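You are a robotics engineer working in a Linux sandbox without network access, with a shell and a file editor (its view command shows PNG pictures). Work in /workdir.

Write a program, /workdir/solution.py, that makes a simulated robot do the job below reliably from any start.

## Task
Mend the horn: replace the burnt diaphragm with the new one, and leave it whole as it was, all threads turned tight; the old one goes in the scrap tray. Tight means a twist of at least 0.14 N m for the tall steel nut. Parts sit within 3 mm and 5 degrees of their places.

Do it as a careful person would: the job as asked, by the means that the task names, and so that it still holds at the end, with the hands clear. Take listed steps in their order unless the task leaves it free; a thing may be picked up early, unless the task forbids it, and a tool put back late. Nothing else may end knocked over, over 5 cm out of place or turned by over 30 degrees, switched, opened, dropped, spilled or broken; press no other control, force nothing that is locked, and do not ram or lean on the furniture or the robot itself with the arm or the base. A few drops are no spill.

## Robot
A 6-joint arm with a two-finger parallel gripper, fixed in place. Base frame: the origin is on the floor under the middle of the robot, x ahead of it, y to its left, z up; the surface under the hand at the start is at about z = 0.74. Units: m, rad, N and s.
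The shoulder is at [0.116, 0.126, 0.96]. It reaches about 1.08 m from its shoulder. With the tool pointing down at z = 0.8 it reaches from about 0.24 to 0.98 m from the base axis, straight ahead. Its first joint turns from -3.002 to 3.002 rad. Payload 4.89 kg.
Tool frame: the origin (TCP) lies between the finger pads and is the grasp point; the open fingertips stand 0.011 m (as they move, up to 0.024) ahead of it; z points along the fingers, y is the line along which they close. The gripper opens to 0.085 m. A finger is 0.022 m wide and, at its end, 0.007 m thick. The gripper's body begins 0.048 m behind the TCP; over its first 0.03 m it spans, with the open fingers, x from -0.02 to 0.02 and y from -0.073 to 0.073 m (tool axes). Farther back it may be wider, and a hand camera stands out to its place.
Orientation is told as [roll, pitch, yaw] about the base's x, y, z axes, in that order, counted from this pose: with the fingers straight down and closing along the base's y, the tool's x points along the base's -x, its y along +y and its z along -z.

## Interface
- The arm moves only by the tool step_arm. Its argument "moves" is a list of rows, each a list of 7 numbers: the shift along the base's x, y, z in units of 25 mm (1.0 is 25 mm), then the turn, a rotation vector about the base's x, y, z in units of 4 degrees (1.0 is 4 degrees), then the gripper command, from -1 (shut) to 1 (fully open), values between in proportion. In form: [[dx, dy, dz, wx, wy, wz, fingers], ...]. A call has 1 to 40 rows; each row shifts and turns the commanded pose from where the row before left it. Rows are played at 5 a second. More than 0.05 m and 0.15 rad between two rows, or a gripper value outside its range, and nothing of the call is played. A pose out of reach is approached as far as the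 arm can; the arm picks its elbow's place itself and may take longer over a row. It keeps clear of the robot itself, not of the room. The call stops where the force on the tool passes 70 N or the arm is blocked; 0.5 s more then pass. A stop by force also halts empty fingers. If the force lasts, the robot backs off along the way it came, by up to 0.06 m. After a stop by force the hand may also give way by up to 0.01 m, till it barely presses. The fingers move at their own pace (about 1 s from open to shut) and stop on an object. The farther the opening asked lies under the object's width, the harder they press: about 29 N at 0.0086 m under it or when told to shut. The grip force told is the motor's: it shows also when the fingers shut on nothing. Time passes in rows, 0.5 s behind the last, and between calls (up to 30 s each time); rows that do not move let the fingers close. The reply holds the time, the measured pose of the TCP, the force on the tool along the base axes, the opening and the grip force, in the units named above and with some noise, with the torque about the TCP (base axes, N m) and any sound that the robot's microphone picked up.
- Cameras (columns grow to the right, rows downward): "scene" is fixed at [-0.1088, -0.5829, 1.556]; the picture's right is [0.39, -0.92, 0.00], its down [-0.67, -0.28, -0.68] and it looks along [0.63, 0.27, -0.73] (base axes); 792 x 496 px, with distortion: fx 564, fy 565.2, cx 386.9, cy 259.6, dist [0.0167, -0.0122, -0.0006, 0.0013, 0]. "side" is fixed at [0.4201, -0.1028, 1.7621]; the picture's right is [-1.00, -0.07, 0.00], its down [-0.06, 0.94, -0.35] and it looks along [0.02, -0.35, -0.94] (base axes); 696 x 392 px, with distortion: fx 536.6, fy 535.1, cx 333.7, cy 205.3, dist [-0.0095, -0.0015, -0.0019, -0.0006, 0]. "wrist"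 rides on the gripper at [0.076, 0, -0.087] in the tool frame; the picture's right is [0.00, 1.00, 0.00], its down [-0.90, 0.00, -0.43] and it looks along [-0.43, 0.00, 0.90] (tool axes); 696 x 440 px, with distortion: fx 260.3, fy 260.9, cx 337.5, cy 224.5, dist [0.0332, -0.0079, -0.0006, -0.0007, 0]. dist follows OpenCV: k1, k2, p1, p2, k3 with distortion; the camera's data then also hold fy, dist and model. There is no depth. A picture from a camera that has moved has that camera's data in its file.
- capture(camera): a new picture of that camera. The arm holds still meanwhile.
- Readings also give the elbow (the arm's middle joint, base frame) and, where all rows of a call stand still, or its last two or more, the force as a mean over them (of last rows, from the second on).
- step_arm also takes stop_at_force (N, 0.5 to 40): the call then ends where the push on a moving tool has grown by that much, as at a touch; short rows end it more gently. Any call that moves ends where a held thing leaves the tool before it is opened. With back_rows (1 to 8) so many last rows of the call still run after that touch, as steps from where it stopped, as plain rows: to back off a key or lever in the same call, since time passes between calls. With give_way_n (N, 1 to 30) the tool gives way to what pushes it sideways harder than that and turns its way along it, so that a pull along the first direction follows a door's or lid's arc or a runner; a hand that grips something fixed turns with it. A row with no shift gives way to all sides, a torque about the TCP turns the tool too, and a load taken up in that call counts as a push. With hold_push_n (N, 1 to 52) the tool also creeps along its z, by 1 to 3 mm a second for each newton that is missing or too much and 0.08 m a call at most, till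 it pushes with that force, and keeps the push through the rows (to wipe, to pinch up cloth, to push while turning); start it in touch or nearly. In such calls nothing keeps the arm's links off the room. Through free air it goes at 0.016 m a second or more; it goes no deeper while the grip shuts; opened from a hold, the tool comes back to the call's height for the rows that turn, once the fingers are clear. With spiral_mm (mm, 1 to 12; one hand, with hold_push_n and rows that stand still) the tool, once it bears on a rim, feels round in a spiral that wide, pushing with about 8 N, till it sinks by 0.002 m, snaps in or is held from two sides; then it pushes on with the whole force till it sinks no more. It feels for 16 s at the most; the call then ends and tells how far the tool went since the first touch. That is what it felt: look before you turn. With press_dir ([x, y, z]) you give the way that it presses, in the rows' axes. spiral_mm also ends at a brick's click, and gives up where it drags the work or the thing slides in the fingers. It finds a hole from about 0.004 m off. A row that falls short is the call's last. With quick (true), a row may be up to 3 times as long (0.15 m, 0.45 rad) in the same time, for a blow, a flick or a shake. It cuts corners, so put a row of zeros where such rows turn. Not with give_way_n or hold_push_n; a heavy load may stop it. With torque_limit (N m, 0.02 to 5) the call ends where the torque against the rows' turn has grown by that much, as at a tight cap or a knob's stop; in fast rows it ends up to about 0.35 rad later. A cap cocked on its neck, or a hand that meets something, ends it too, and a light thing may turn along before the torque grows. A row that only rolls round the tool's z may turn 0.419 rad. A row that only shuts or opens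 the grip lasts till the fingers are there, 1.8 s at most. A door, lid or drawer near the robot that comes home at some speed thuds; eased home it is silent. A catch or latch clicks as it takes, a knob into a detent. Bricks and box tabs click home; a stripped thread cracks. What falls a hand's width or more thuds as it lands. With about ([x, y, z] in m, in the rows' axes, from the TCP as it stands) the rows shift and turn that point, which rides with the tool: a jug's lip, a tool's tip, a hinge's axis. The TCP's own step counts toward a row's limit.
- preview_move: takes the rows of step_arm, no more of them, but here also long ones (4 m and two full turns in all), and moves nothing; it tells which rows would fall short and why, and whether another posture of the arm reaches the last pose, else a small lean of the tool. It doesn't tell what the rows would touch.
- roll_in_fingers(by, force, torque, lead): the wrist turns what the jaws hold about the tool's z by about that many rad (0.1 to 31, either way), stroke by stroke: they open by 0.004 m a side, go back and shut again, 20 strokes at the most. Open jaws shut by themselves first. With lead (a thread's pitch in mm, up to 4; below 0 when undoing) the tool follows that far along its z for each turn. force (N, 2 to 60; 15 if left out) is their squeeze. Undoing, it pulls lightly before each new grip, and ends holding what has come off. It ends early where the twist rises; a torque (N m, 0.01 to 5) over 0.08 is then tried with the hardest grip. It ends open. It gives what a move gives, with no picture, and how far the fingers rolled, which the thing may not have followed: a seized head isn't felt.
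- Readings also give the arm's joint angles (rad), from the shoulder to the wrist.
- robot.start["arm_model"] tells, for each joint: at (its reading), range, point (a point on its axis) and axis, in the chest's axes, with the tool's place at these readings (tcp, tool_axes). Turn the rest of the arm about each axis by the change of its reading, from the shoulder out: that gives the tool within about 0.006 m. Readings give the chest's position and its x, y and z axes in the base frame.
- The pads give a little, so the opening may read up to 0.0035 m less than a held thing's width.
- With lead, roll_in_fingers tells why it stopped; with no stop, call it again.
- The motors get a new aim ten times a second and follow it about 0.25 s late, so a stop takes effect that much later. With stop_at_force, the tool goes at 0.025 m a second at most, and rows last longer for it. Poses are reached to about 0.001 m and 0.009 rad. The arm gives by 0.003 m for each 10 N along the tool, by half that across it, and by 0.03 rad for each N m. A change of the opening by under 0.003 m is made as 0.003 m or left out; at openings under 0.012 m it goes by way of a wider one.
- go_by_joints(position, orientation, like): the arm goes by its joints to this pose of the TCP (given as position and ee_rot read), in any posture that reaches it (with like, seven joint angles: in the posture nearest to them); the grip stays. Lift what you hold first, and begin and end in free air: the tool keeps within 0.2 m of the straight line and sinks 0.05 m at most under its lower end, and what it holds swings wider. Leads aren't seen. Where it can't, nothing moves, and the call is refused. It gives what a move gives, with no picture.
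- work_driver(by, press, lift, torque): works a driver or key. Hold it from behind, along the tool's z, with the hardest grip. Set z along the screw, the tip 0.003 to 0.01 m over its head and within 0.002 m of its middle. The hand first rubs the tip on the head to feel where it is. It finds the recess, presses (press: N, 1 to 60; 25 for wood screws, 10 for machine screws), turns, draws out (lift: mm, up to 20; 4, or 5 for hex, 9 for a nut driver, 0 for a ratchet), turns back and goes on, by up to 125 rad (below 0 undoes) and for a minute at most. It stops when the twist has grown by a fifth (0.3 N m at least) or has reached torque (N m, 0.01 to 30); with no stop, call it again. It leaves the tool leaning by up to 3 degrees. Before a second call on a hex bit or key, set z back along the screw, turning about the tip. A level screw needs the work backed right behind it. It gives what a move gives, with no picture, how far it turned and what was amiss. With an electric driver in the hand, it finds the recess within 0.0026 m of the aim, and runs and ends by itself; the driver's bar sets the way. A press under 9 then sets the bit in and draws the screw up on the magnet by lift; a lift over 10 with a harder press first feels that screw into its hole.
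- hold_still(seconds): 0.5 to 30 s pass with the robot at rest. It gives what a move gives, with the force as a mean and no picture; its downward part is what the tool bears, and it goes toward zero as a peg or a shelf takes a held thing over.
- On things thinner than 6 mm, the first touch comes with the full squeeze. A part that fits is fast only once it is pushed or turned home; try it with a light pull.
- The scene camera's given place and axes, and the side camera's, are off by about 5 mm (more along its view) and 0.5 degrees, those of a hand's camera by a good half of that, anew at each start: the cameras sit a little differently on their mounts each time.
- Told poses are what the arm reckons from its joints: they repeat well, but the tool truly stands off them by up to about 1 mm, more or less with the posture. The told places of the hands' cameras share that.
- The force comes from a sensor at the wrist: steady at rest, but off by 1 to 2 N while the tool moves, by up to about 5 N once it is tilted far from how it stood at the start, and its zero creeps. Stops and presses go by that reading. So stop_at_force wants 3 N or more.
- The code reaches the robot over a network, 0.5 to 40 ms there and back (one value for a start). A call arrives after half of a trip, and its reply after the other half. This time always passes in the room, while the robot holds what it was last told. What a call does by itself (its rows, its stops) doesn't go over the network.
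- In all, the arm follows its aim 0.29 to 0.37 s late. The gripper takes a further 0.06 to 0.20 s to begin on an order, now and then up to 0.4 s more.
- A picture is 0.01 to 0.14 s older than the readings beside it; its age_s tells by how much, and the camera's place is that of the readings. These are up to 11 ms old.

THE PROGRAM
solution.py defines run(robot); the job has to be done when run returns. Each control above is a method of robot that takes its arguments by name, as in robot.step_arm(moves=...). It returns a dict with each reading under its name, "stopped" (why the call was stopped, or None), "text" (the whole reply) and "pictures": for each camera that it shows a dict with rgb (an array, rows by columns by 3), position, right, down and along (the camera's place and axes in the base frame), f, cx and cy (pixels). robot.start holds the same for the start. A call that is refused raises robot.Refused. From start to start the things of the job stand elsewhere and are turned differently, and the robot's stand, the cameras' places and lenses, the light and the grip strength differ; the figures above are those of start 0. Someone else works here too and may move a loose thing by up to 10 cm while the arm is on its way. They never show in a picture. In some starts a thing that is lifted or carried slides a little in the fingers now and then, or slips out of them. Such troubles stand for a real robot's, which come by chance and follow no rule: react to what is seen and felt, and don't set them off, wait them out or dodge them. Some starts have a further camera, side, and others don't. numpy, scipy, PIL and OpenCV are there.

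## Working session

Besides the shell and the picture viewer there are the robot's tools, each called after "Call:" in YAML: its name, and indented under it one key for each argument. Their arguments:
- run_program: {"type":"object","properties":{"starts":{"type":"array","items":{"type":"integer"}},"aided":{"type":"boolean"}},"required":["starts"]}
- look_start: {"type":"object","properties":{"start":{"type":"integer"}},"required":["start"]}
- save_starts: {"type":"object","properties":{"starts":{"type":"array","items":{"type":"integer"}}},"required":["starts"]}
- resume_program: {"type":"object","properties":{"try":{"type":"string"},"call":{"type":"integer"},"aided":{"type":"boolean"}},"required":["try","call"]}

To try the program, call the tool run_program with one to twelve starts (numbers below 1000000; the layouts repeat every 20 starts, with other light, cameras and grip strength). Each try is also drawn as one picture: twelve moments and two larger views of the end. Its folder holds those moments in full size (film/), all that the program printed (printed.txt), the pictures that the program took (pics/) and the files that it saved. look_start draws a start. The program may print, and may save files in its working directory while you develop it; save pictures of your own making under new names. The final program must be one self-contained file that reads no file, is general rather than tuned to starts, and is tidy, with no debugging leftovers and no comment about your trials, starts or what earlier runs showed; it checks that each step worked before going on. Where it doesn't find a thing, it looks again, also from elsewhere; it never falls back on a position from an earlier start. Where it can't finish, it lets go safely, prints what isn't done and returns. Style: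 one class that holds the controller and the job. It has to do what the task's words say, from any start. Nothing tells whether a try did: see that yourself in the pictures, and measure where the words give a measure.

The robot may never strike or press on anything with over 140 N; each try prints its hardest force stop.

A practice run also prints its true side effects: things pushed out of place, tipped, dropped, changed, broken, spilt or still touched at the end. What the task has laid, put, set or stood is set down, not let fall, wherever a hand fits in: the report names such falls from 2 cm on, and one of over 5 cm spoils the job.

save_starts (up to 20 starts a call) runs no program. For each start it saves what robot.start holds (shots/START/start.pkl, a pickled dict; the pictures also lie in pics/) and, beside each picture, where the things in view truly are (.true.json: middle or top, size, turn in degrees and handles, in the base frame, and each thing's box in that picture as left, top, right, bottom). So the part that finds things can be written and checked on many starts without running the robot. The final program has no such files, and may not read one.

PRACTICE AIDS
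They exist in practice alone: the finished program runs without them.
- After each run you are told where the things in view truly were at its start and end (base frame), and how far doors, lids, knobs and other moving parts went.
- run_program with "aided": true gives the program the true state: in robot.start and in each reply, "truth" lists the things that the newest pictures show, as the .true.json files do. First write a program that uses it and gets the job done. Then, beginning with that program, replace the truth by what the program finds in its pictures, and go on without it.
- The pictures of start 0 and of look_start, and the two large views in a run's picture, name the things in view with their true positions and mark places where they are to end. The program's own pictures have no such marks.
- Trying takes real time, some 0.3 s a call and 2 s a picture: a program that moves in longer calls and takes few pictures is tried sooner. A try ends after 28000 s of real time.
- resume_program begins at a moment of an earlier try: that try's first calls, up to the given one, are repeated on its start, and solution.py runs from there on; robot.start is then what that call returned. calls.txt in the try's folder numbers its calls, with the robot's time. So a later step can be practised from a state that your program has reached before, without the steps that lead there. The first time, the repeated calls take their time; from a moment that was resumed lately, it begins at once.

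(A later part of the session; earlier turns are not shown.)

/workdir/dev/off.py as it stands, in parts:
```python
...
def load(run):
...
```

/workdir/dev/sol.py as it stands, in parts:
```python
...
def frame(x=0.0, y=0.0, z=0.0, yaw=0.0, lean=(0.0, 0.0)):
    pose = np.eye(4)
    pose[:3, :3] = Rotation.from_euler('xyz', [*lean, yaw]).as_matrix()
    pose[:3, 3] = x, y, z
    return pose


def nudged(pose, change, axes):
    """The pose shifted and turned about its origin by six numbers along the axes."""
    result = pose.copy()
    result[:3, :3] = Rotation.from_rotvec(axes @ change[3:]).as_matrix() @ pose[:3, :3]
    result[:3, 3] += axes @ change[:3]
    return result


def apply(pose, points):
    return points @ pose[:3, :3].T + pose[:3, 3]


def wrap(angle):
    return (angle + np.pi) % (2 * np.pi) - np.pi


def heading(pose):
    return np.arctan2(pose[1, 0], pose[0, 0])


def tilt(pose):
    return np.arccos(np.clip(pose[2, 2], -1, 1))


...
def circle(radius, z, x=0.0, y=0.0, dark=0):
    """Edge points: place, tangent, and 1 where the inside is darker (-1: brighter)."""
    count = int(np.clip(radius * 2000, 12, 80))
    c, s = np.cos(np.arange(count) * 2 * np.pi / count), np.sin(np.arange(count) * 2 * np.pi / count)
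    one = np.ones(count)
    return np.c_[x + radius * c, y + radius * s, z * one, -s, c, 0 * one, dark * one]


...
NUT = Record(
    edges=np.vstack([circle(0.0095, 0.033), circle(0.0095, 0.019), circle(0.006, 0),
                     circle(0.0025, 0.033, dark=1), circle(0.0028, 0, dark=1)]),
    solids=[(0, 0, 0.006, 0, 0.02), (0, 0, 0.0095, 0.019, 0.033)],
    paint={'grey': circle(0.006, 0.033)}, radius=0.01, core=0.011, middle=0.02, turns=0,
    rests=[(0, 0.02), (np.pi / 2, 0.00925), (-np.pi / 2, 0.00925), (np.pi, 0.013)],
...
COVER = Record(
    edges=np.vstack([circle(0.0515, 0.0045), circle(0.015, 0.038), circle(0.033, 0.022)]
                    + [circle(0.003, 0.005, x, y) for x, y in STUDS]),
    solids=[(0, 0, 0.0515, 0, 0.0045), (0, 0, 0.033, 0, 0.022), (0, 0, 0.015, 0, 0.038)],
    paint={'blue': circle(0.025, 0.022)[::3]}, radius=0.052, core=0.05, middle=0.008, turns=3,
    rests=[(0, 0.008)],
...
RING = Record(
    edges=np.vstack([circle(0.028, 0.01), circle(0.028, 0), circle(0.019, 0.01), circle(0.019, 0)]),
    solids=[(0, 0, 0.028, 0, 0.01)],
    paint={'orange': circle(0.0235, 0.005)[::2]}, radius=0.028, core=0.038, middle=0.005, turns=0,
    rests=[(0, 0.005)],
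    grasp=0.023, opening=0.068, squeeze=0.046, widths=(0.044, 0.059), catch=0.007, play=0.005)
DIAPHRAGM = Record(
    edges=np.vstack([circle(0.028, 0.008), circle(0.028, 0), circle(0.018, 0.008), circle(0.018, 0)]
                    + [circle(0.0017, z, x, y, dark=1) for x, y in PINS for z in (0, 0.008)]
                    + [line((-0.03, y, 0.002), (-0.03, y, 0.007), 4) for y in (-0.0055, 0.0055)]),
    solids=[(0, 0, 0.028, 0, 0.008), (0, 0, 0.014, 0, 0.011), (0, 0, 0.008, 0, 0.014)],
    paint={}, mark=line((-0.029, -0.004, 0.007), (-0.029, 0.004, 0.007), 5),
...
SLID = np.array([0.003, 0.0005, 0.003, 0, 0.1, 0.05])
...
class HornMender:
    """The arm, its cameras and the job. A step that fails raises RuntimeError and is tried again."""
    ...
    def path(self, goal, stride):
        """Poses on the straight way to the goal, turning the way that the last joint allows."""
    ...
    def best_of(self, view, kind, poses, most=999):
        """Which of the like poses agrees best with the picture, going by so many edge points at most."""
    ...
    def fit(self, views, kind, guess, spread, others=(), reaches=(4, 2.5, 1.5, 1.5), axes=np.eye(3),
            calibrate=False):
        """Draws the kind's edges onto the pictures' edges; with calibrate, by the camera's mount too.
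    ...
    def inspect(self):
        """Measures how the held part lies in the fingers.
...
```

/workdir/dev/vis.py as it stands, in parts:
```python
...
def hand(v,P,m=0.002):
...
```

View /workdir/dev/a.png

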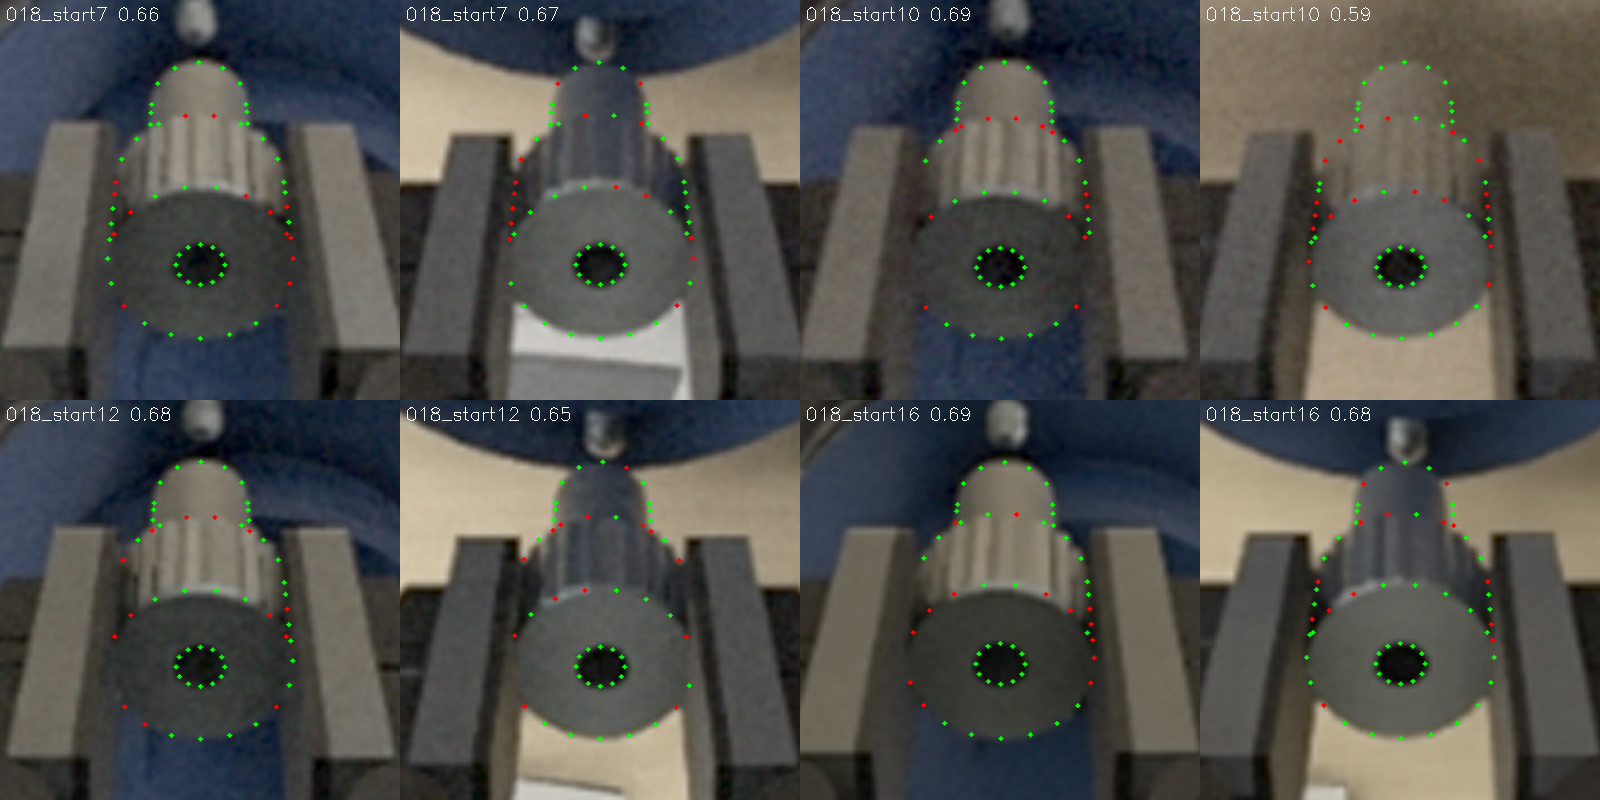

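```bash
cd /workdir && cat > dev/t12.py <<'E'
# replay inspect offline
import sys; sys.path.insert(0,'dev')
from off import *
from collections import defaultdict
K={'steel nut':(0,.0165),'cover':(3,.019),'diaphragm':(6,.006),'damping':(4,.005)}
R=defaultdict(list)
for run in sys.argv[1:]:
    m,fits,view,state,views=load(run); done=set()
    for f in fits:
        if 'inspect' not in f['stack'] or f['n'][0] in done or not f['truth']: continue
        done.add(f['n'][0]); k,up=K[f['name']]
        v=view(f['n'][0]); m.mount=f['mount']; m.look=lambda: v; m.hand=v.hand; m.width=v.width; m.held=m.parts[k]; m.in_hand=inv(v.hand)@f['guess']; m.held.pose=f['guess']
        T=[t for t in f['truth'] if f['name'] in t['name'] and 'centre' in t]
        if not T: continue
        sh=[]; fit=HornMender.fit
        def spy(*a,**k):
            r=fit(m,*a,**k); sh.append(r.shape); return r
        m.fit=spy
        m.inspect()
        c=apply(m.held.pose,np.array([0,0,up])); c0=apply(f['guess'],np.array([0,0,up])); t=min(T,key=lambda t:norm(c-t['centre']))
        A=v.hand[:3,:3]; e=(c-t['centre'])@A*1000; e0=(c0-t['centre'])@A*1000
        R[f['name']].append([*e0,*e,len(sh),m.askew])
        if m.askew or abs(e[:2]).max()>1.8 or abs(e[2])>2.2 or abs(np.degrees(tilt(m.held.pose))-t['tilt'])>2.5: print(run,v.n,f['name'],'err0',e0,'err',e,'tilt %.1f true %s'%(np.degrees(tilt(m.held.pose)),t['tilt']),'shapes',np.array(sh),'ASKEW' if m.askew else '', 'inhand',m.in_hand[:3,3]*1000)
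for k,r in R.items():
    r=np.array(r); print(k,len(r),'before',r[:,:3].mean(0),r[:,:3].std(0),'after',r[:,3:6].mean(0),r[:,3:6].std(0),'slid fits',(r[:,6]>1).sum(),'askew',r[:,7].sum())
E
time python dev/t12.py $(cd runs; ls -d 018_* 017_*)
```

```text
017_start3 214 steel nut err0 [ 0.96 -0.37  0.3 ] err [ 1.92 -0.14 -2.24] tilt 1.4 true 0 shapes [0.57 0.63]  inhand [  1.03   0.08 -47.53]
017_start4 208 steel nut err0 [-0.78 -0.32 -0.1 ] err [ 1.39 -0.7  -2.13] tilt 0.9 true 0 shapes [0.58 0.64] ASKEW inhand [  1.84  -0.38 -46.53]
017_start5 254 damping err0 [0.86 0.18 2.7 ] err [0.08 0.27 2.7 ] tilt 0.0 true 1 shapes [0.74]  inhand [ -0.72   0.09 -23.1 ]
017_start5 260 damping err0 [ 0.39 -0.04  2.7 ] err [ 0.32 -0.16  2.7 ] tilt 0.1 true 0 shapes [0.7]  inhand [ -0.8   -0.05 -23.1 ]
017_start9 94 steel nut err0 [0.06 0.18 0.6 ] err [ 1.91 -0.37 -1.92] tilt 1.4 true 0 shapes [0.57 0.61] ASKEW inhand [  1.73  -0.15 -47.31]
018_start10 96 steel nut err0 [ 0.79 -0.8   2.4 ] err [-0.65  0.02  2.4 ] tilt 0.0 true 0 shapes [0.65 0.65]  inhand [ -0.85   0.25 -44.5 ]
018_start10 156 steel nut err0 [ 1.05 -1.16  2.89] err [-0.85 -0.28  2.89] tilt 0.3 true 0 shapes [0.6  0.62] ASKEW inhand [ -2.14   0.45 -45.2 ]
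018_start10 216 steel nut err0 [ 2.29 -1.03  0.7 ] err [ 2.34 -0.66 -1.13] tilt 1.0 true 0 shapes [0.59 0.62]  inhand [  0.75  -0.   -46.63]
018_start10 483 steel nut err0 [0.57 0.64 2.6 ] err [-0.38  0.39  2.6 ] tilt 0.2 true 0 shapes [0.67]  inhand [ -0.94   0.18 -45.4 ]
018_start10 490 steel nut err0 [-1.19  0.41  4.7 ] err [-2.56  0.32  4.7 ] tilt 0.1 true 0 shapes [0.63] ASKEW inhand [ -2.17   0.17 -45.4 ]
018_start11 285 damping err0 [ 1.21 -0.08  0.11] err [ 0.97 -0.61  0.11] tilt 3.6 true 180 shapes [0.68]  inhand [  0.19  -0.53 -23.18]
018_start11 291 damping err0 [ 0.8  -0.82 -0.38] err [ 0.9  -0.53 -0.38] tilt 0.2 true 177 shapes [0.71]  inhand [  0.28  -0.23 -23.18]
018_start11 357 damping err0 [-0.   -0.35 -0.6 ] err [ 0.2  -0.88 -0.6 ] tilt 0.0 true 180 shapes [0.77]  inhand [  0.09  -0.52 -23.4 ]
018_start11 363 damping err0 [ 0.24 -0.89  0.1 ] err [-0.15 -0.52  0.1 ] tilt 0.1 true 180 shapes [0.76]  inhand [ -0.29  -0.16 -23.4 ]
018_start12 357 cover err0 [ 1.56 -0.27  2.5 ] err [1.14 0.39 2.5 ] tilt 0.2 true 0 shapes [0.67]  inhand [  0.15   0.52 -49.  ]
018_start12 375 cover err0 [1.29 0.23 1.23] err [1.01 0.41 1.23] tilt 0.8 true 5 shapes [0.61]  inhand [ -0.9    0.75 -49.  ]
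018_start13 367 cover err0 [-0.08  0.83  1.9 ] err [-4.53  0.38 -3.  ] tilt 6.5 true 0 shapes [0.58 0.61]  inhand [ -2.78   0.48 -53.58]
018_start14 256 damping err0 [-0.07 -0.13  2.5 ] err [-1.51  0.06  2.5 ] tilt 0.2 true 1 shapes [0.75]  inhand [ -1.56   0.19 -23.1 ]
018_start14 262 damping err0 [-0.96 -0.27  2.9 ] err [-1.32 -0.35  2.9 ] tilt 0.0 true 1 shapes [0.67]  inhand [ -1.91   0.05 -23.1 ]
018_start15 116 steel nut err0 [0.93 0.39 1.73] err [1.02 0.86 1.73] tilt 4.9 true 0 shapes [0.61]  inhand [  0.23   0.47 -45.1 ]
018_start15 122 steel nut err0 [0.59 0.07 1.4 ] err [-0.36  0.24  0.3 ] tilt 5.8 true 5 shapes [0.57 0.68] ASKEW inhand [ -2.17   0.61 -46.12]
018_start6 333 damping err0 [-0.63 -0.06  3.4 ] err [-1.56  0.29  3.4 ] tilt 0.1 true 0 shapes [0.63]  inhand [ -0.86   0.08 -23.6 ]
018_start6 340 damping err0 [-1.06 -0.13  3.  ] err [-1.04 -0.3   3.  ] tilt 0.1 true 0 shapes [0.67]  inhand [ -0.83  -0.11 -23.6 ]
018_start6 347 damping err0 [-1.03  0.06  2.8 ] err [-1.2   0.24  2.8 ] tilt 0.1 true 0 shapes [0.64]  inhand [ -0.99   0.03 -23.6 ]
018_start6 358 damping err0 [-0.95 -0.05  2.2 ] err [-0.65 -0.02  2.2 ] tilt 0.1 true 2 shapes [0.68]  inhand [ -0.35  -0.13 -23.6 ]
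018_start6 633 steel nut err0 [-3.02  0.14  2.87] err [-1.27 -0.23  1.99] tilt 10.6 true 9 shapes [0.51 0.69] ASKEW inhand [  4.25  -0.38 -45.32]
018_start8 115 steel nut err0 [ 1.32 -0.03  1.5 ] err [0.84 0.42 1.5 ] tilt 3.6 true 0 shapes [0.7]  inhand [ -0.25   0.45 -44.9 ]
018_start8 121 steel nut err0 [-0.08  0.76  1.3 ] err [ 1.57  0.43 -1.2 ] tilt 4.7 true 4 shapes [0.56 0.64] ASKEW inhand [ -0.09   0.17 -47.34]
018_start8 241 steel nut err0 [-0.44 -0.14  0.3 ] err [ 1.43  0.21 -1.96] tilt 1.3 true 0 shapes [0.54 0.58] ASKEW inhand [  1.8    0.1  -47.16]
018_start8 603 steel nut err0 [ 0.52 -0.87  2.67] err [ 1.33 -0.76 -1.3 ] tilt 0.6 true 8 shapes [0.54 0.58]  inhand [  0.83   0.11 -48.8 ]
018_start8 628 steel nut err0 [-0.15 -0.7   3.32] err [ 2.17 -1.05  1.32] tilt 14.9 true 9 shapes [0.52 0.71] ASKEW inhand [  5.68  -0.35 -46.5 ]
018_start8 653 steel nut err0 [-1.32  1.13  1.69] err [-2.62  1.53  1.69] tilt 0.5 true 9 shapes [0.62]  inhand [ -1.52   0.4  -44.92]
steel nut 202 before [ 0.28 -0.11  0.54] [0.72 0.52 0.73] after [ 0.28 -0.09  0.33] [0.73 0.5  0.89] slid fits 46 askew 9.0
cover 87 before [0.33 0.04 0.18] [0.76 0.43 0.8 ] after [0.37 0.07 0.16] [0.76 0.47 0.76] slid fits 2 askew 0.0
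damping 79 before [0.13 0.   0.78] [0.65 0.45 0.89] after [0.06 0.04 0.78] [0.7  0.47 0.89] slid fits 0 askew 0.0
diaphragm 73 before [ 0.45 -0.14  0.5 ] [0.84 0.52 0.7 ] after [ 0.26 -0.06  0.46] [0.59 0.52 0.65] slid fits 6 askew 0.0
real	0m12.534s
user	0m12.298s
sys	0m0.256s
```

```bash
cd /workdir && grep -h "FIT" runs/018_start13/log.txt | grep inspect | awk '{print $2,$3,$4}' | sort | uniq -c; grep -h INHAND runs/018_start10/log.txt runs/017_start5/log.txt runs/018_start13/log.txt | cut -c1-170 | head -80; python - <<'E'
import json,glob
for t in json.load(open(glob.glob('/workdir/shots/0/pics/*wrist.true.json')[0])):
    print(t if isinstance(t,str) else {k:t[k] for k in t if k in('name','size')})
E
```

```text
      1 cover inspect<inspect<bring_to_seat GOOD
     17 cover inspect<inspect<feel_in GOOD
      1 cover inspect<inspect<set_down GOOD
      2 cover inspect<inspect<take_up GOOD
      1 damping inspect<inspect<bring_to_seat GOOD
      1 damping inspect<inspect<set_down GOOD
      2 damping inspect<inspect<take_up GOOD
      1 diaphragm inspect<inspect<bring_to_seat GOOD
      1 diaphragm inspect<inspect<set_down GOOD
      2 diaphragm inspect<inspect<take_up GOOD
      2 steel nut inspect<inspect<bring_to_seat
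      3 steel nut inspect<inspect<set_down
      5 steel nut inspect<inspect<take_up
   INHAND steel nut true [  1.22  -0.23 -29.59] yaw -112 tilt 0 before [ -0.   0. -28.] after [  0.59  -0.57 -28.  ] yaw 0.0 tilt 0.0
   INHAND steel nut true [ -0.2    0.23 -30.4 ] yaw -113 tilt 0 before [  0.59  -0.57 -28.  ] after [  1.54   0.2  -30.94] yaw -0.0 tilt 0.4
   INHAND steel nut true [  0.18  -0.26 -29.8 ] yaw -112 tilt 0 before [ -0.    0.  -28.7] after [ -0.24  -0.43 -28.7 ] yaw -0.0 tilt 0.0
   INHAND steel nut true [ -1.29   0.73 -31.59] yaw -113 tilt 0 before [ -0.24  -0.43 -28.7 ] after [  0.9    0.33 -32.64] yaw 0.0 tilt 0.1
   INHAND steel nut true [  1.13  -0.56 -28.8 ] yaw -45 tilt 0 before [  0.    0.  -28.3] after [  0.96  -0.38 -28.3 ] yaw -0.0 tilt 0.0
   INHAND steel nut true [ -1.32   0.65 -29.  ] yaw -45 tilt 0 before [  0.96  -0.38 -28.3 ] after [ -0.15   0.1  -28.3 ] yaw 0.0 tilt 0.0
   INHAND cover true [ -0.78   0.21 -30.6 ] yaw -0 tilt 0 before [ -0.02   0.   -29.2 ] after [ -0.18   0.04 -29.2 ] yaw -0.5 tilt 0.1
   INHAND cover true [ -0.43   0.36 -30.5 ] yaw 0 tilt 0 before [ -0.18   0.04 -29.2 ] after [  0.56   0.07 -29.2 ] yaw -0.5 tilt 0.1
   INHAND damping true [ -0.27   0.68 -20.1 ] yaw -0 tilt 0 before [  0.13  -0.01 -18.2 ] after [ -0.36   0.21 -18.2 ] yaw -0.2 tilt 0.3
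   INHAND damping true [ -0.33   0.53 -19.5 ] yaw -0 tilt 0 before [ -0.36   0.21 -18.2 ] after [ -0.1    0.33 -18.2 ] yaw -0.2 tilt 0.3
   INHAND diaphragm true [ -0.43   0.64 -16.9 ] yaw -0 tilt 0 before [ -0.04   0.   -16.4 ] after [  0.58  -0.15 -16.4 ] yaw -0.2 tilt 0.2
   INHAND diaphragm true [ -3.02   0.58 -17.51] yaw 4 tilt 2 before [  0.58  -0.15 -16.4 ] after [ -2.3    0.27 -16.31] yaw 3.7 tilt 1.2
   INHAND diaphragm true [  0.26   0.43 -16.5 ] yaw 1 tilt 0 before [  0.28   0.01 -15.46] after [  0.34   0.41 -15.46] yaw 0.0 tilt 0.3
   INHAND diaphragm true [ -0.33   0.85 -16.8 ] yaw 0 tilt 0 before [  0.34   0.41 -15.46] after [ -0.13   0.11 -15.46] yaw -0.0 tilt 0.3
   INHAND diaphragm true [ -0.05   0.25 -17.  ] yaw 0 tilt 0 before [ -0.13   0.11 -15.46] after [  0.13   0.46 -15.46] yaw 0.0 tilt 0.3
   INHAND diaphragm true [ -0.12  -0.1  -16.9 ] yaw 0 tilt 2 before [  0.13   0.46 -15.46] after [ -0.07   0.17 -15.46] yaw 0.2 tilt 0.3
   INHAND diaphragm true [ -0.33   0.25 -16.5 ] yaw 0 tilt 3 before [ -0.07   0.17 -15.46] after [  0.16   0.08 -14.94] yaw 0.3 tilt 3.7
   INHAND diaphragm true [ -0.29   0.01 -16.75] yaw 1 tilt 0 before [  0.16   0.08 -14.94] after [ -0.04   0.11 -14.94] yaw 0.2 tilt 3.7
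   INHAND damping true [ -0.22   0.16 -18.8 ] yaw 1 tilt 0 before [  0.07   0.   -18.1 ] after [  0.11   0.21 -18.1 ] yaw -0.2 tilt 0.1
   INHAND damping true [ -0.7    0.68 -19.1 ] yaw -0 tilt 0 before [  0.11   0.21 -18.1 ] after [ -0.27   0.24 -18.1 ] yaw -0.2 tilt 0.1
   INHAND cover true [ -1.14   0.59 -30.5 ] yaw 0 tilt 0 before [ -0.2   -0.04 -30.2 ] after [  0.48   0.27 -30.2 ] yaw -0.1 tilt 0.2
   INHAND cover true [ -0.79   0.22 -30.6 ] yaw 1 tilt 0 before [  0.48   0.27 -30.2 ] after [ -0.06   0.42 -30.2 ] yaw 0.3 tilt 0.2
   INHAND steel nut true [ -1.9    0.48 -29.3 ] yaw -113 tilt 0 before [ -0.68  -0.03 -28.9 ] after [ -0.45   0.13 -28.9 ] yaw 0.0 tilt 0.2
   INHAND steel nut true [ -0.97   1.04 -29.5 ] yaw -113 tilt 0 before [ -0.45   0.13 -28.9 ] after [ -0.47   0.4  -28.9 ] yaw 0.0 tilt 0.2
   INHAND steel nut true [ -1.08   0.85 -29.9 ] yaw -113 tilt 0 before [ -0.17  -0.07 -28.9 ] after [  0.01   0.37 -28.9 ] yaw -0.4 tilt 0.2
   INHAND steel nut true [ -0.56  -0.27 -31.5 ] yaw -112 tilt 0 before [  0.01   0.37 -28.9 ] after [ -0.8   0.2 -28.9] yaw -0.4 tilt 0.2
   INHAND steel nut true [  0.4   -0.21 -33.6 ] yaw -113 tilt 0 before [ -0.8   0.2 -28.9] after [  1.58   0.01 -34.26] yaw -0.4 tilt 0.9
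   INHAND steel nut true [ -0.23   0.03 -29.8 ] yaw -45 tilt 1 before [  0.12  -0.07 -28.7 ] after [  0.34   0.45 -28.7 ] yaw -0.2 tilt 0.3
   INHAND steel nut true [ -0.84   0.49 -29.5 ] yaw -45 tilt 1 before [  0.34   0.45 -28.7 ] after [ -0.19   0.33 -28.7 ] yaw -0.2 tilt 0.3
   INHAND steel nut true [ -0.29   0.48 -28.5 ] yaw -56 tilt 0 before [  0.   -0.  -28.1] after [ -0.39   0.19 -28.1 ] yaw -0.0 tilt 0.0
   INHAND steel nut true [ -0.22  -0.44 -29.1 ] yaw -56 tilt 0 before [ -0.39   0.19 -28.1 ] after [  0.23  -0.01 -28.1 ] yaw 0.0 tilt 0.0
   INHAND steel nut true [  0.35   0.18 -29.  ] yaw -78 tilt 0 before [  0.    0.  -28.2] after [  0.39  -0.05 -28.2 ] yaw -0.0 tilt 0.0
   INHAND steel nut true [  0.08   0.34 -28.8 ] yaw -78 tilt 0 before [  0.39  -0.05 -28.2 ] after [  0.83  -0.01 -28.2 ] yaw 0.0 tilt 0.0
   INHAND steel nut true [ -0.09   0.   -29.5 ] yaw -111 tilt 0 before [ -0.   -0.  -28.4] after [ -0.67   0.11 -28.4 ] yaw 0.0 tilt 0.0
   INHAND steel nut true [ -0.83   0.32 -29.5 ] yaw -112 tilt 0 before [ -0.67   0.11 -28.4 ] after [ -0.02   0.21 -28.4 ] yaw 0.0 tilt 0.0
   INHAND cover true [ -1.34  -0.27 -30.7 ] yaw -2 tilt 0 before [  0.08  -0.08 -29.7 ] after [ -0.29   0.05 -29.7 ] yaw -1.5 tilt 0.3
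   INHAND cover true [ -1.    -0.38 -29.7 ] yaw -1 tilt 0 before [ -0.29   0.05 -29.7 ] after [ -0.1   -0.25 -29.7 ] yaw -1.3 tilt 0.3
   INHAND damping true [ -0.81  -0.2  -20.8 ] yaw 0 tilt 1 before [  0.05  -0.02 -18.1 ] after [ -0.73   0.05 -18.1 ] yaw -0.2 tilt 0.3
   INHAND damping true [ -1.12   0.09 -20.8 ] yaw -0 tilt 0 before [ -0.73   0.05 -18.1 ] after [ -0.8   -0.08 -18.1 ] yaw -0.2 tilt 0.3
   INHAND diaphragm true [ -0.73   0.38 -16.1 ] yaw 1 tilt 0 before [  0.1   -0.01 -15.8 ] after [  0.54   0.46 -15.8 ] yaw 0.4 tilt 0.2
   INHAND diaphragm true [ -0.24  -0.07 -15.6 ] yaw -0 tilt 0 before [  0.54   0.46 -15.8 ] after [  0.63   0.13 -15.8 ] yaw 0.3 tilt 0.2
   INHAND diaphragm true [ -0.3    0.87 -15.9 ] yaw -0 tilt 0 before [  0.3    0.02 -15.52] after [  0.3    0.13 -15.52] yaw -0.0 tilt 0.3
   INHAND diaphragm true [ -0.2   -0.42 -16.5 ] yaw 0 tilt 0 before [  0.3    0.13 -15.52] after [  0.45  -0.   -15.52] yaw 0.0 tilt 0.3
   INHAND damping true [ -0.31  -0.02 -18.6 ] yaw -0 tilt 0 before [  0.22  -0.01 -18.4 ] after [  0.65   0.15 -18.4 ] yaw -0.2 tilt 0.1
   INHAND damping true [ -0.39  -0.35 -19.3 ] yaw 0 tilt 0 before [  0.65   0.15 -18.4 ] after [  0.35   0.13 -18.4 ] yaw -0.2 tilt 0.1
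   INHAND cover true [ -0.86   0.06 -30.2 ] yaw 0 tilt 0 before [  0.18  -0.04 -29.7 ] after [  0.14  -0.07 -29.7 ] yaw -0.1 tilt 0.2
   INHAND cover true [ -0.42  -0.28 -30.2 ] yaw -0 tilt 0 before [  0.14  -0.07 -29.7 ] after [  0.06   0.04 -29.7 ] yaw 0.0 tilt 0.2
   INHAND steel nut true [ -1.03  -0.13 -29.9 ] yaw -56 tilt 0 before [ -0.05   0.07 -28.8 ] after [ -0.    -0.04 -28.8 ] yaw 0.2 tilt 0.3
   INHAND steel nut true [ -0.55  -0.41 -29.1 ] yaw -56 tilt 0 before [ -0.    -0.04 -28.8 ] after [ -0.54   0.   -28.8 ] yaw 0.2 tilt 0.3
   INHAND steel nut true [ -0.22  -0.34 -29.5 ] yaw -78 tilt 1 before [  0.21  -0.07 -29.  ] after [  0.37   0.12 -29.  ] yaw -0.2 tilt 0.4
   INHAND steel nut true [ -0.36  -0.9  -29.31] yaw -78 tilt 1 before [  0.37   0.12 -29.  ] after [  0.83   0.18 -29.  ] yaw -0.2 tilt 0.4
   INHAND steel nut true [ -1.23   0.21 -28.9 ] yaw -112 tilt 0 before [ -0.39   0.   -28.5 ] after [ -0.24   0.13 -28.5 ] yaw -0.5 tilt 0.2
   INHAND steel nut true [ -1.29  -0.72 -29.2 ] yaw -112 tilt 0 before [ -0.24   0.13 -28.5 ] after [ -0.44   0.36 -28.5 ] yaw -0.5 tilt 0.2
   INHAND steel nut true [  0.16  -0.05 -29.  ] yaw -55 tilt 0 before [ -0.   -0.  -28.9] after [  0.89  -0.54 -28.9 ] yaw -0.0 tilt 0.0
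   INHAND steel nut true [  0.92   0.18 -28.5 ] yaw -55 tilt 0 before [  0.89  -0.54 -28.9 ] after [  0.69   0.15 -28.9 ] yaw 0.0 tilt 0.0
   INHAND steel nut true [  0.1   -0.09 -28.2 ] yaw -56 tilt 0 before [  0.    0.  -28.2] after [  0.28  -0.62 -28.2 ] yaw 0.0 tilt 0.0
   INHAND steel nut true [  0.51  -0.12 -28.6 ] yaw -55 tilt 0 before [  0.28  -0.62 -28.2 ] after [  0.44   0.23 -28.2 ] yaw 0.0 tilt 0.0
   INHAND steel nut true [  0.2  -0.5 -29. ] yaw -54 tilt 0 before [  0.   -0.  -28.4] after [  0.61  -0.58 -28.4 ] yaw -0.0 tilt 0.0
   INHAND steel nut true [  0.65   0.05 -28.5 ] yaw -54 tilt 0 before [  0.61  -0.58 -28.4 ] after [ -0.03   0.35 -28.4 ] yaw -0.0 tilt 0.0
   INHAND cover true [  0.15   0.17 -30.1 ] yaw -3 tilt 0 before [ -0.04   0.08 -29.5 ] after [  0.16   0.11 -29.5 ] yaw -2.4 tilt 0.3
   INHAND cover true [  0.64  -0.13 -29.5 ] yaw -3 tilt 0 before [  0.16   0.11 -29.5 ] after [  0.75  -0.07 -29.5 ] yaw -2.3 tilt 0.3
   INHAND damping true [  0.15  -0.35 -18.  ] yaw -0 tilt 1 before [ -0.1   -0.01 -18.5 ] after [  0.31   0.   -18.5 ] yaw -0.3 tilt 0.2
   INHAND damping true [  0.59  -0.44 -18.5 ] yaw -1 tilt 1 before [  0.31   0.   -18.5 ] after [  0.08   0.08 -18.5 ] yaw -0.3 tilt 0.2
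   INHAND diaphragm true [ -0.13   0.32 -16.3 ] yaw -0 tilt 0 before [ -0.1   -0.01 -16.1 ] after [ -0.15   0.16 -16.1 ] yaw -0.3 tilt 0.1
   INHAND diaphragm true [ -0.4    0.07 -15.6 ] yaw 0 tilt 0 before [ -0.15   0.16 -16.1 ] after [  0.26  -0.01 -16.1 ] yaw -0.2 tilt 0.1
   INHAND diaphragm true [ -0.7   -0.18 -16.4 ] yaw 0 tilt 0 before [ -0.37   0.   -16.23] after [ -0.64   0.3  -16.23] yaw -0.2 tilt 0.0
   INHAND diaphragm true [  0.24   0.37 -16.9 ] yaw -1 tilt 0 before [ -0.64   0.3  -16.23] after [ -0.82   0.39 -16.23] yaw -0.1 tilt 0.0
   INHAND damping true [ -0.61  -0.31 -18.5 ] yaw -0 tilt 0 before [ -0.23  -0.01 -18.5 ] after [ -0.44   0.37 -18.5 ] yaw -0.2 tilt 0.1
   INHAND damping true [ -0.64  -0.3  -18.  ] yaw 0 tilt 0 before [ -0.44   0.37 -18.5 ] after [ -0.69   0.13 -18.5 ] yaw -0.2 tilt 0.1
   INHAND cover true [  0.05   0.21 -30.1 ] yaw -0 tilt 0 before [  0.    -0.09 -29.8 ] after [  0.     0.02 -29.8 ] yaw 0.2 tilt 0.3
   INHAND cover true [ -0.56   0.12 -31.  ] yaw 3 tilt 0 before [  0.     0.02 -29.8 ] after [ -0.41   0.85 -29.8 ] yaw -1.2 tilt 0.3
   INHAND cover true [ -0.33   0.03 -31.7 ] yaw 4 tilt 0 before [ -0.41   0.85 -29.8 ] after [ -4.86   0.41 -34.7 ] yaw -1.9 tilt 6.3
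   INHAND cover true [ -0.71  -0.16 -31.07] yaw 4 tilt 6 before [ -4.86   0.41 -34.7 ] after [ -0.09   0.15 -32.06] yaw 0.1 tilt 0.6
   INHAND cover true [ -0.62   0.15 -31.31] yaw 3 tilt 0 before [ -0.09   0.15 -32.06] after [ -0.17   0.33 -32.06] yaw 0.2 tilt 0.6
   INHAND cover true [  0.18   0.06 -31.3 ] yaw 3 tilt 0 before [ -0.17   0.33 -32.06] after [ -0.09   0.31 -32.06] yaw 0.2 tilt 0.6
   INHAND cover true [  0.38  -0.54 -31.2 ] yaw 3 tilt 0 before [ -0.09   0.31 -32.06] after [  0.01   0.25 -32.06] yaw -0.0 tilt 0.6
   INHAND cover true [ -0.32   0.35 -31.3 ] yaw 3 tilt 0 before [  0.01   0.25 -32.06] after [ -0.04   0.34 -32.06] yaw -0.0 tilt 0.6
   INHAND cover true [ -0.22   0.25 -31.1 ] yaw 3 tilt 0 before [ -0.04   0.34 -32.06] after [ -0.25   0.48 -32.06] yaw 0.2 tilt 0.6
   INHAND cover true [ -0.22  -0.55 -31.01] yaw 3 tilt 0 before [ -0.25   0.48 -32.06] after [  0.02   0.02 -32.06] yaw -0.1 tilt 0.6
   INHAND cover true [ -0.12  -0.24 -31.1 ] yaw 4 tilt 0 before [  0.02   0.02 -32.06] after [  0.09   0.28 -32.06] yaw -0.2 tilt 0.6
time_s
things
```

```bash
cd /workdir && cat > dev/t13.py <<'E'
# in-hand fits: variants
import sys; sys.path.insert(0,'dev')
from off import *
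from collections import defaultdict
import os
K={'steel nut':(NUT,.017),'cover':(COVER,.019),'diaphragm':(DIAPHRAGM,.006),'damping':(RING,.005)}
def cases(names):
    for run in sorted(glob.glob('runs/01[78]_*')):
        run=run[5:]
        m,fits,view,state,views=load(run); done=set()
        for f in fits:
            if 'inspect' not in f['stack'] or f['n'][0] in done or not f['truth'] or f['name'] not in names: continue
            done.add(f['n'][0]); T=[t for t in f['truth'] if f['name'] in t['name'] and 'centre' in t]
            if not T: continue
            v=view(f['n'][0]); m.mount=f['mount']; t=min(T,key=lambda t:norm(f['guess'][:3,3]-t['centre']))
            yield run,m,v,f,t
def nut(r1,r2,z2,r3,h=.033,hole=.0025):
    NUT.edges=np.vstack([circle(r1,h),circle(r2,z2),circle(r3,0),circle(hole,h,dark=1),circle(.0028,0,dark=1)]); NUT.solids=[(0,0,r3,0,z2+.001),(0,0,r2,z2,h)]
if __name__=='__main__':
    C=[c for c in cases(['steel nut']) if c[4]['tilt']<2][::2]
    for p in [(.0095,.0095,.019,.006),(.0093,.0093,.019,.006),(.009,.0093,.019,.006),(.009,.009,.019,.006),(.0093,.0093,.019,.0058),(.009,.0095,.019,.006),(.0093,.0093,.02,.006),(.0093,.0093,.018,.006),(.0092,.0092,.019,.0058),(.0093,.0093,.019,.006,.033,.0027),(.0093,.0093,.019,.006,.033,.0023)]:
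        nut(*p); R=[]
        for run,m,v,f,t in C:
            m.mount=f['mount']; A=v.hand[:3,:3]
            g=m.fit([v],NUT,f['guess'],SLID*(1,1,1,1,1,0),axes=A)
            ih=inv(v.hand)@g.pose
            R.append([g.shape,*(apply(g.pose,np.array([0,0,.017]))-t['centre'])@A*1000,np.degrees(np.arctan2(ih[0,2],ih[2,2]))])
        R=np.array(R); print(p,len(R),R.mean(0),R.std(0))
E
time python dev/t13.py
```

```text
(0.0095, 0.0095, 0.019, 0.006) 98 [ 0.65  0.71 -0.12  0.2   0.84] [0.04 0.62 0.49 0.73 0.44]
(0.0093, 0.0093, 0.019, 0.006) 98 [ 0.65 -0.2  -0.11  1.6   0.14] [0.05 0.62 0.5  0.66 0.43]
(0.009, 0.0093, 0.019, 0.006) 98 [ 0.67 -1.22 -0.08  3.28 -0.76] [0.04 0.57 0.52 0.64 0.46]
(0.009, 0.009, 0.019, 0.006) 98 [ 0.64 -1.43 -0.08  3.53 -0.79] [0.04 0.61 0.52 0.63 0.42]
(0.0093, 0.0093, 0.019, 0.0058) 98 [ 0.65 -0.47 -0.12  1.86  0.47] [0.04 0.61 0.51 0.65 0.43]
(0.009, 0.0095, 0.019, 0.006) 98 [ 0.66 -0.97 -0.08  2.97 -0.75] [0.04 0.57 0.51 0.64 0.49]
(0.0093, 0.0093, 0.02, 0.006) 98 [ 0.63 -0.31 -0.1   1.75  0.03] [0.04 0.73 0.5  0.84 0.46]
(0.0093, 0.0093, 0.018, 0.006) 98 [ 0.65  0.19 -0.11  1.13  0.22] [0.05 0.64 0.5  0.65 0.48]
(0.0092, 0.0092, 0.019, 0.0058) 98 [ 0.65 -0.89 -0.11  2.51  0.15] [0.04 0.61 0.52 0.65 0.42]
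(0.0093, 0.0093, 0.019, 0.006, 0.033, 0.0027) 98 [ 0.65 -0.02 -0.1   1.31  0.32] [0.05 0.61 0.52 0.59 0.45]
(0.0093, 0.0093, 0.019, 0.006, 0.033, 0.0023) 98 [ 0.65 -0.21 -0.13  1.63  0.06] [0.04 0.64 0.49 0.7  0.55]
real	0m11.767s
user	0m9.305s
sys	0m2.627s
```

```bash
cd /workdir && cat > dev/t14.py <<'E'
import sys; sys.path.insert(0,'dev')
from t13 import *
nut(.0094,.0094,.019,.006)
R=defaultdict(list); t0=time.time()
for run,m,v,f,t in cases(['cover','diaphragm','damping','steel nut']):
    kind,up=K[f['name']]; A=v.hand[:3,:3]; guess=f['guess']; k0=kind
    if kind is RING:
        squash=np.r_[1,min(v.width/.056,1),1]
        kind=Record(edges=kind.edges*np.r_[squash,squash,1],solids=[(0,0,.028*squash[1],0,.01)],paint={n:p[:,:3]*squash for n,p in kind.paint.items()})
        ih=inv(v.hand)@guess; guess=v.hand@ih@frame(yaw=-heading(ih))
    free=np.array([1,1,1,1,1,k0.turns>0])
    a=m.fit([v],kind,guess,SLID*free,axes=A)
    g=m.best_of(v,kind,[nudged(guess,np.array([x,0,z,0,p,0]),A) for x in np.linspace(-.006,.006,9) for z in np.linspace(-.01,.01,15) for p in np.linspace(-.24,.24,9)]).pose
    b=m.fit([v],kind,g,SLID*free,axes=A)
    c=max(a,b,key=lambda f:f.shape)
    if k0.turns:
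        g=m.best_of(v,kind,[c.pose@frame(yaw=y) for y in np.linspace(-.3,.3,31)]).pose
        c=max(c,m.fit([v],kind,g,SLID*free,axes=A,reaches=(2.5,1.5,1.5)),key=lambda f:f.shape)
    ih=inv(v.hand)@c.pose; e=(apply(c.pose,np.array([0,0,up]))-t['centre'])@A*1000; p=np.degrees(np.arctan2(ih[0,2],ih[2,2])); y=np.degrees(wrap((heading(c.pose)-np.radians(t['yaw']+90))*k0.turns))/max(k0.turns,1)
    tt=min(t['tilt'],180-t['tilt'])
    if tt<2: R[f['name']].append([c.shape,*e,p,y])
    if abs(e-(.3,0,.4)).max()>2 or abs(abs(p)-tt)>2.5 or abs(y)>1.8: print(run,v.n,f['name'],e,'pitch %.1f true %s yawerr %.1f'%(p,tt,y),np.array([a.shape,b.shape,c.shape]))
for k,r in R.items(): r=np.array(r); print(k,len(r),r.mean(0),r.std(0),'min shape',r[:,0].min())
print(time.time()-t0)
E
time python dev/t14.py
```

```text
017_start3 451 steel nut [-0.46  0.3   2.63] pitch -0.1 true 0 yawerr 0.0 [0.65 0.64 0.65]
018_start10 90 steel nut [-1.51 -0.3   2.94] pitch 0.4 true 0 yawerr 0.0 [0.75 0.73 0.75]
018_start10 336 diaphragm [0.28 0.11 1.73] pitch -4.1 true 0 yawerr -0.4 [0.69 0.69 0.7 ]
018_start10 483 steel nut [-0.14  0.37  2.69] pitch 0.2 true 0 yawerr 0.0 [0.76 0.74 0.76]
018_start10 490 steel nut [-1.2   0.28  2.47] pitch 2.4 true 0 yawerr 0.0 [0.68 0.68 0.68]
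018_start11 285 damping [-0.02 -0.37  1.31] pitch 4.0 true 0 yawerr 0.0 [0.76 0.76 0.76]
018_start13 374 cover [ 0.63  0.27 -0.98] pitch -0.5 true 6 yawerr -0.4 [0.58 0.67 0.73]
018_start15 116 steel nut [0.94 0.89 1.06] pitch 4.4 true 0 yawerr 0.0 [0.6 0.6 0.6]
018_start17 90 steel nut [-2.17  0.64  2.78] pitch 0.2 true 0 yawerr 0.0 [0.7 0.7 0.7]
018_start6 90 steel nut [-0.1   0.33  2.58] pitch 0.5 true 0 yawerr 0.0 [0.69 0.69 0.69]
018_start6 561 steel nut [-1.18 -0.02  2.41] pitch -0.5 true 0 yawerr 0.0 [0.61 0.62 0.62]
018_start7 90 steel nut [-2.13  0.86  3.71] pitch -0.1 true 1 yawerr 0.0 [0.68 0.68 0.68]
018_start7 216 steel nut [ 0.06 -0.75  2.74] pitch -0.4 true 0 yawerr 0.0 [0.61 0.62 0.62]
018_start8 115 steel nut [1.08 0.42 0.77] pitch 3.0 true 0 yawerr 0.0 [0.7  0.72 0.72]
018_start8 603 steel nut [ 0.39 -0.8   0.79] pitch -0.5 true 8 yawerr 0.0 [0.52 0.51 0.52]
018_start8 628 steel nut [ 2.65 -1.1   1.02] pitch -12.4 true 9 yawerr 0.0 [0.65 0.68 0.68]
018_start8 653 steel nut [-0.94  1.47  1.77] pitch -5.6 true 9 yawerr 0.0 [0.67 0.66 0.67]
steel nut 195 [ 0.66  0.24 -0.09  0.84  0.49  0.  ] [0.05 0.7  0.49 0.78 0.54 0.  ] min shape 0.5463129585815436
cover 84 [ 0.76  0.65  0.06 -0.55 -0.56 -0.02] [0.03 0.54 0.45 0.49 0.27 0.34] min shape 0.6928292067845604
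damping 75 [0.72 0.02 0.07 0.8  0.08 0.  ] [0.04 0.61 0.47 0.59 0.72 0.  ] min shape 0.5993218809207513
diaphragm 66 [ 0.72  0.05 -0.07  0.74  0.02  0.01] [0.03 0.51 0.52 0.55 0.62 0.33] min shape 0.6091655095449177
42.64263582229614
real	0m43.072s
user	0m42.934s
sys	0m0.509s
```

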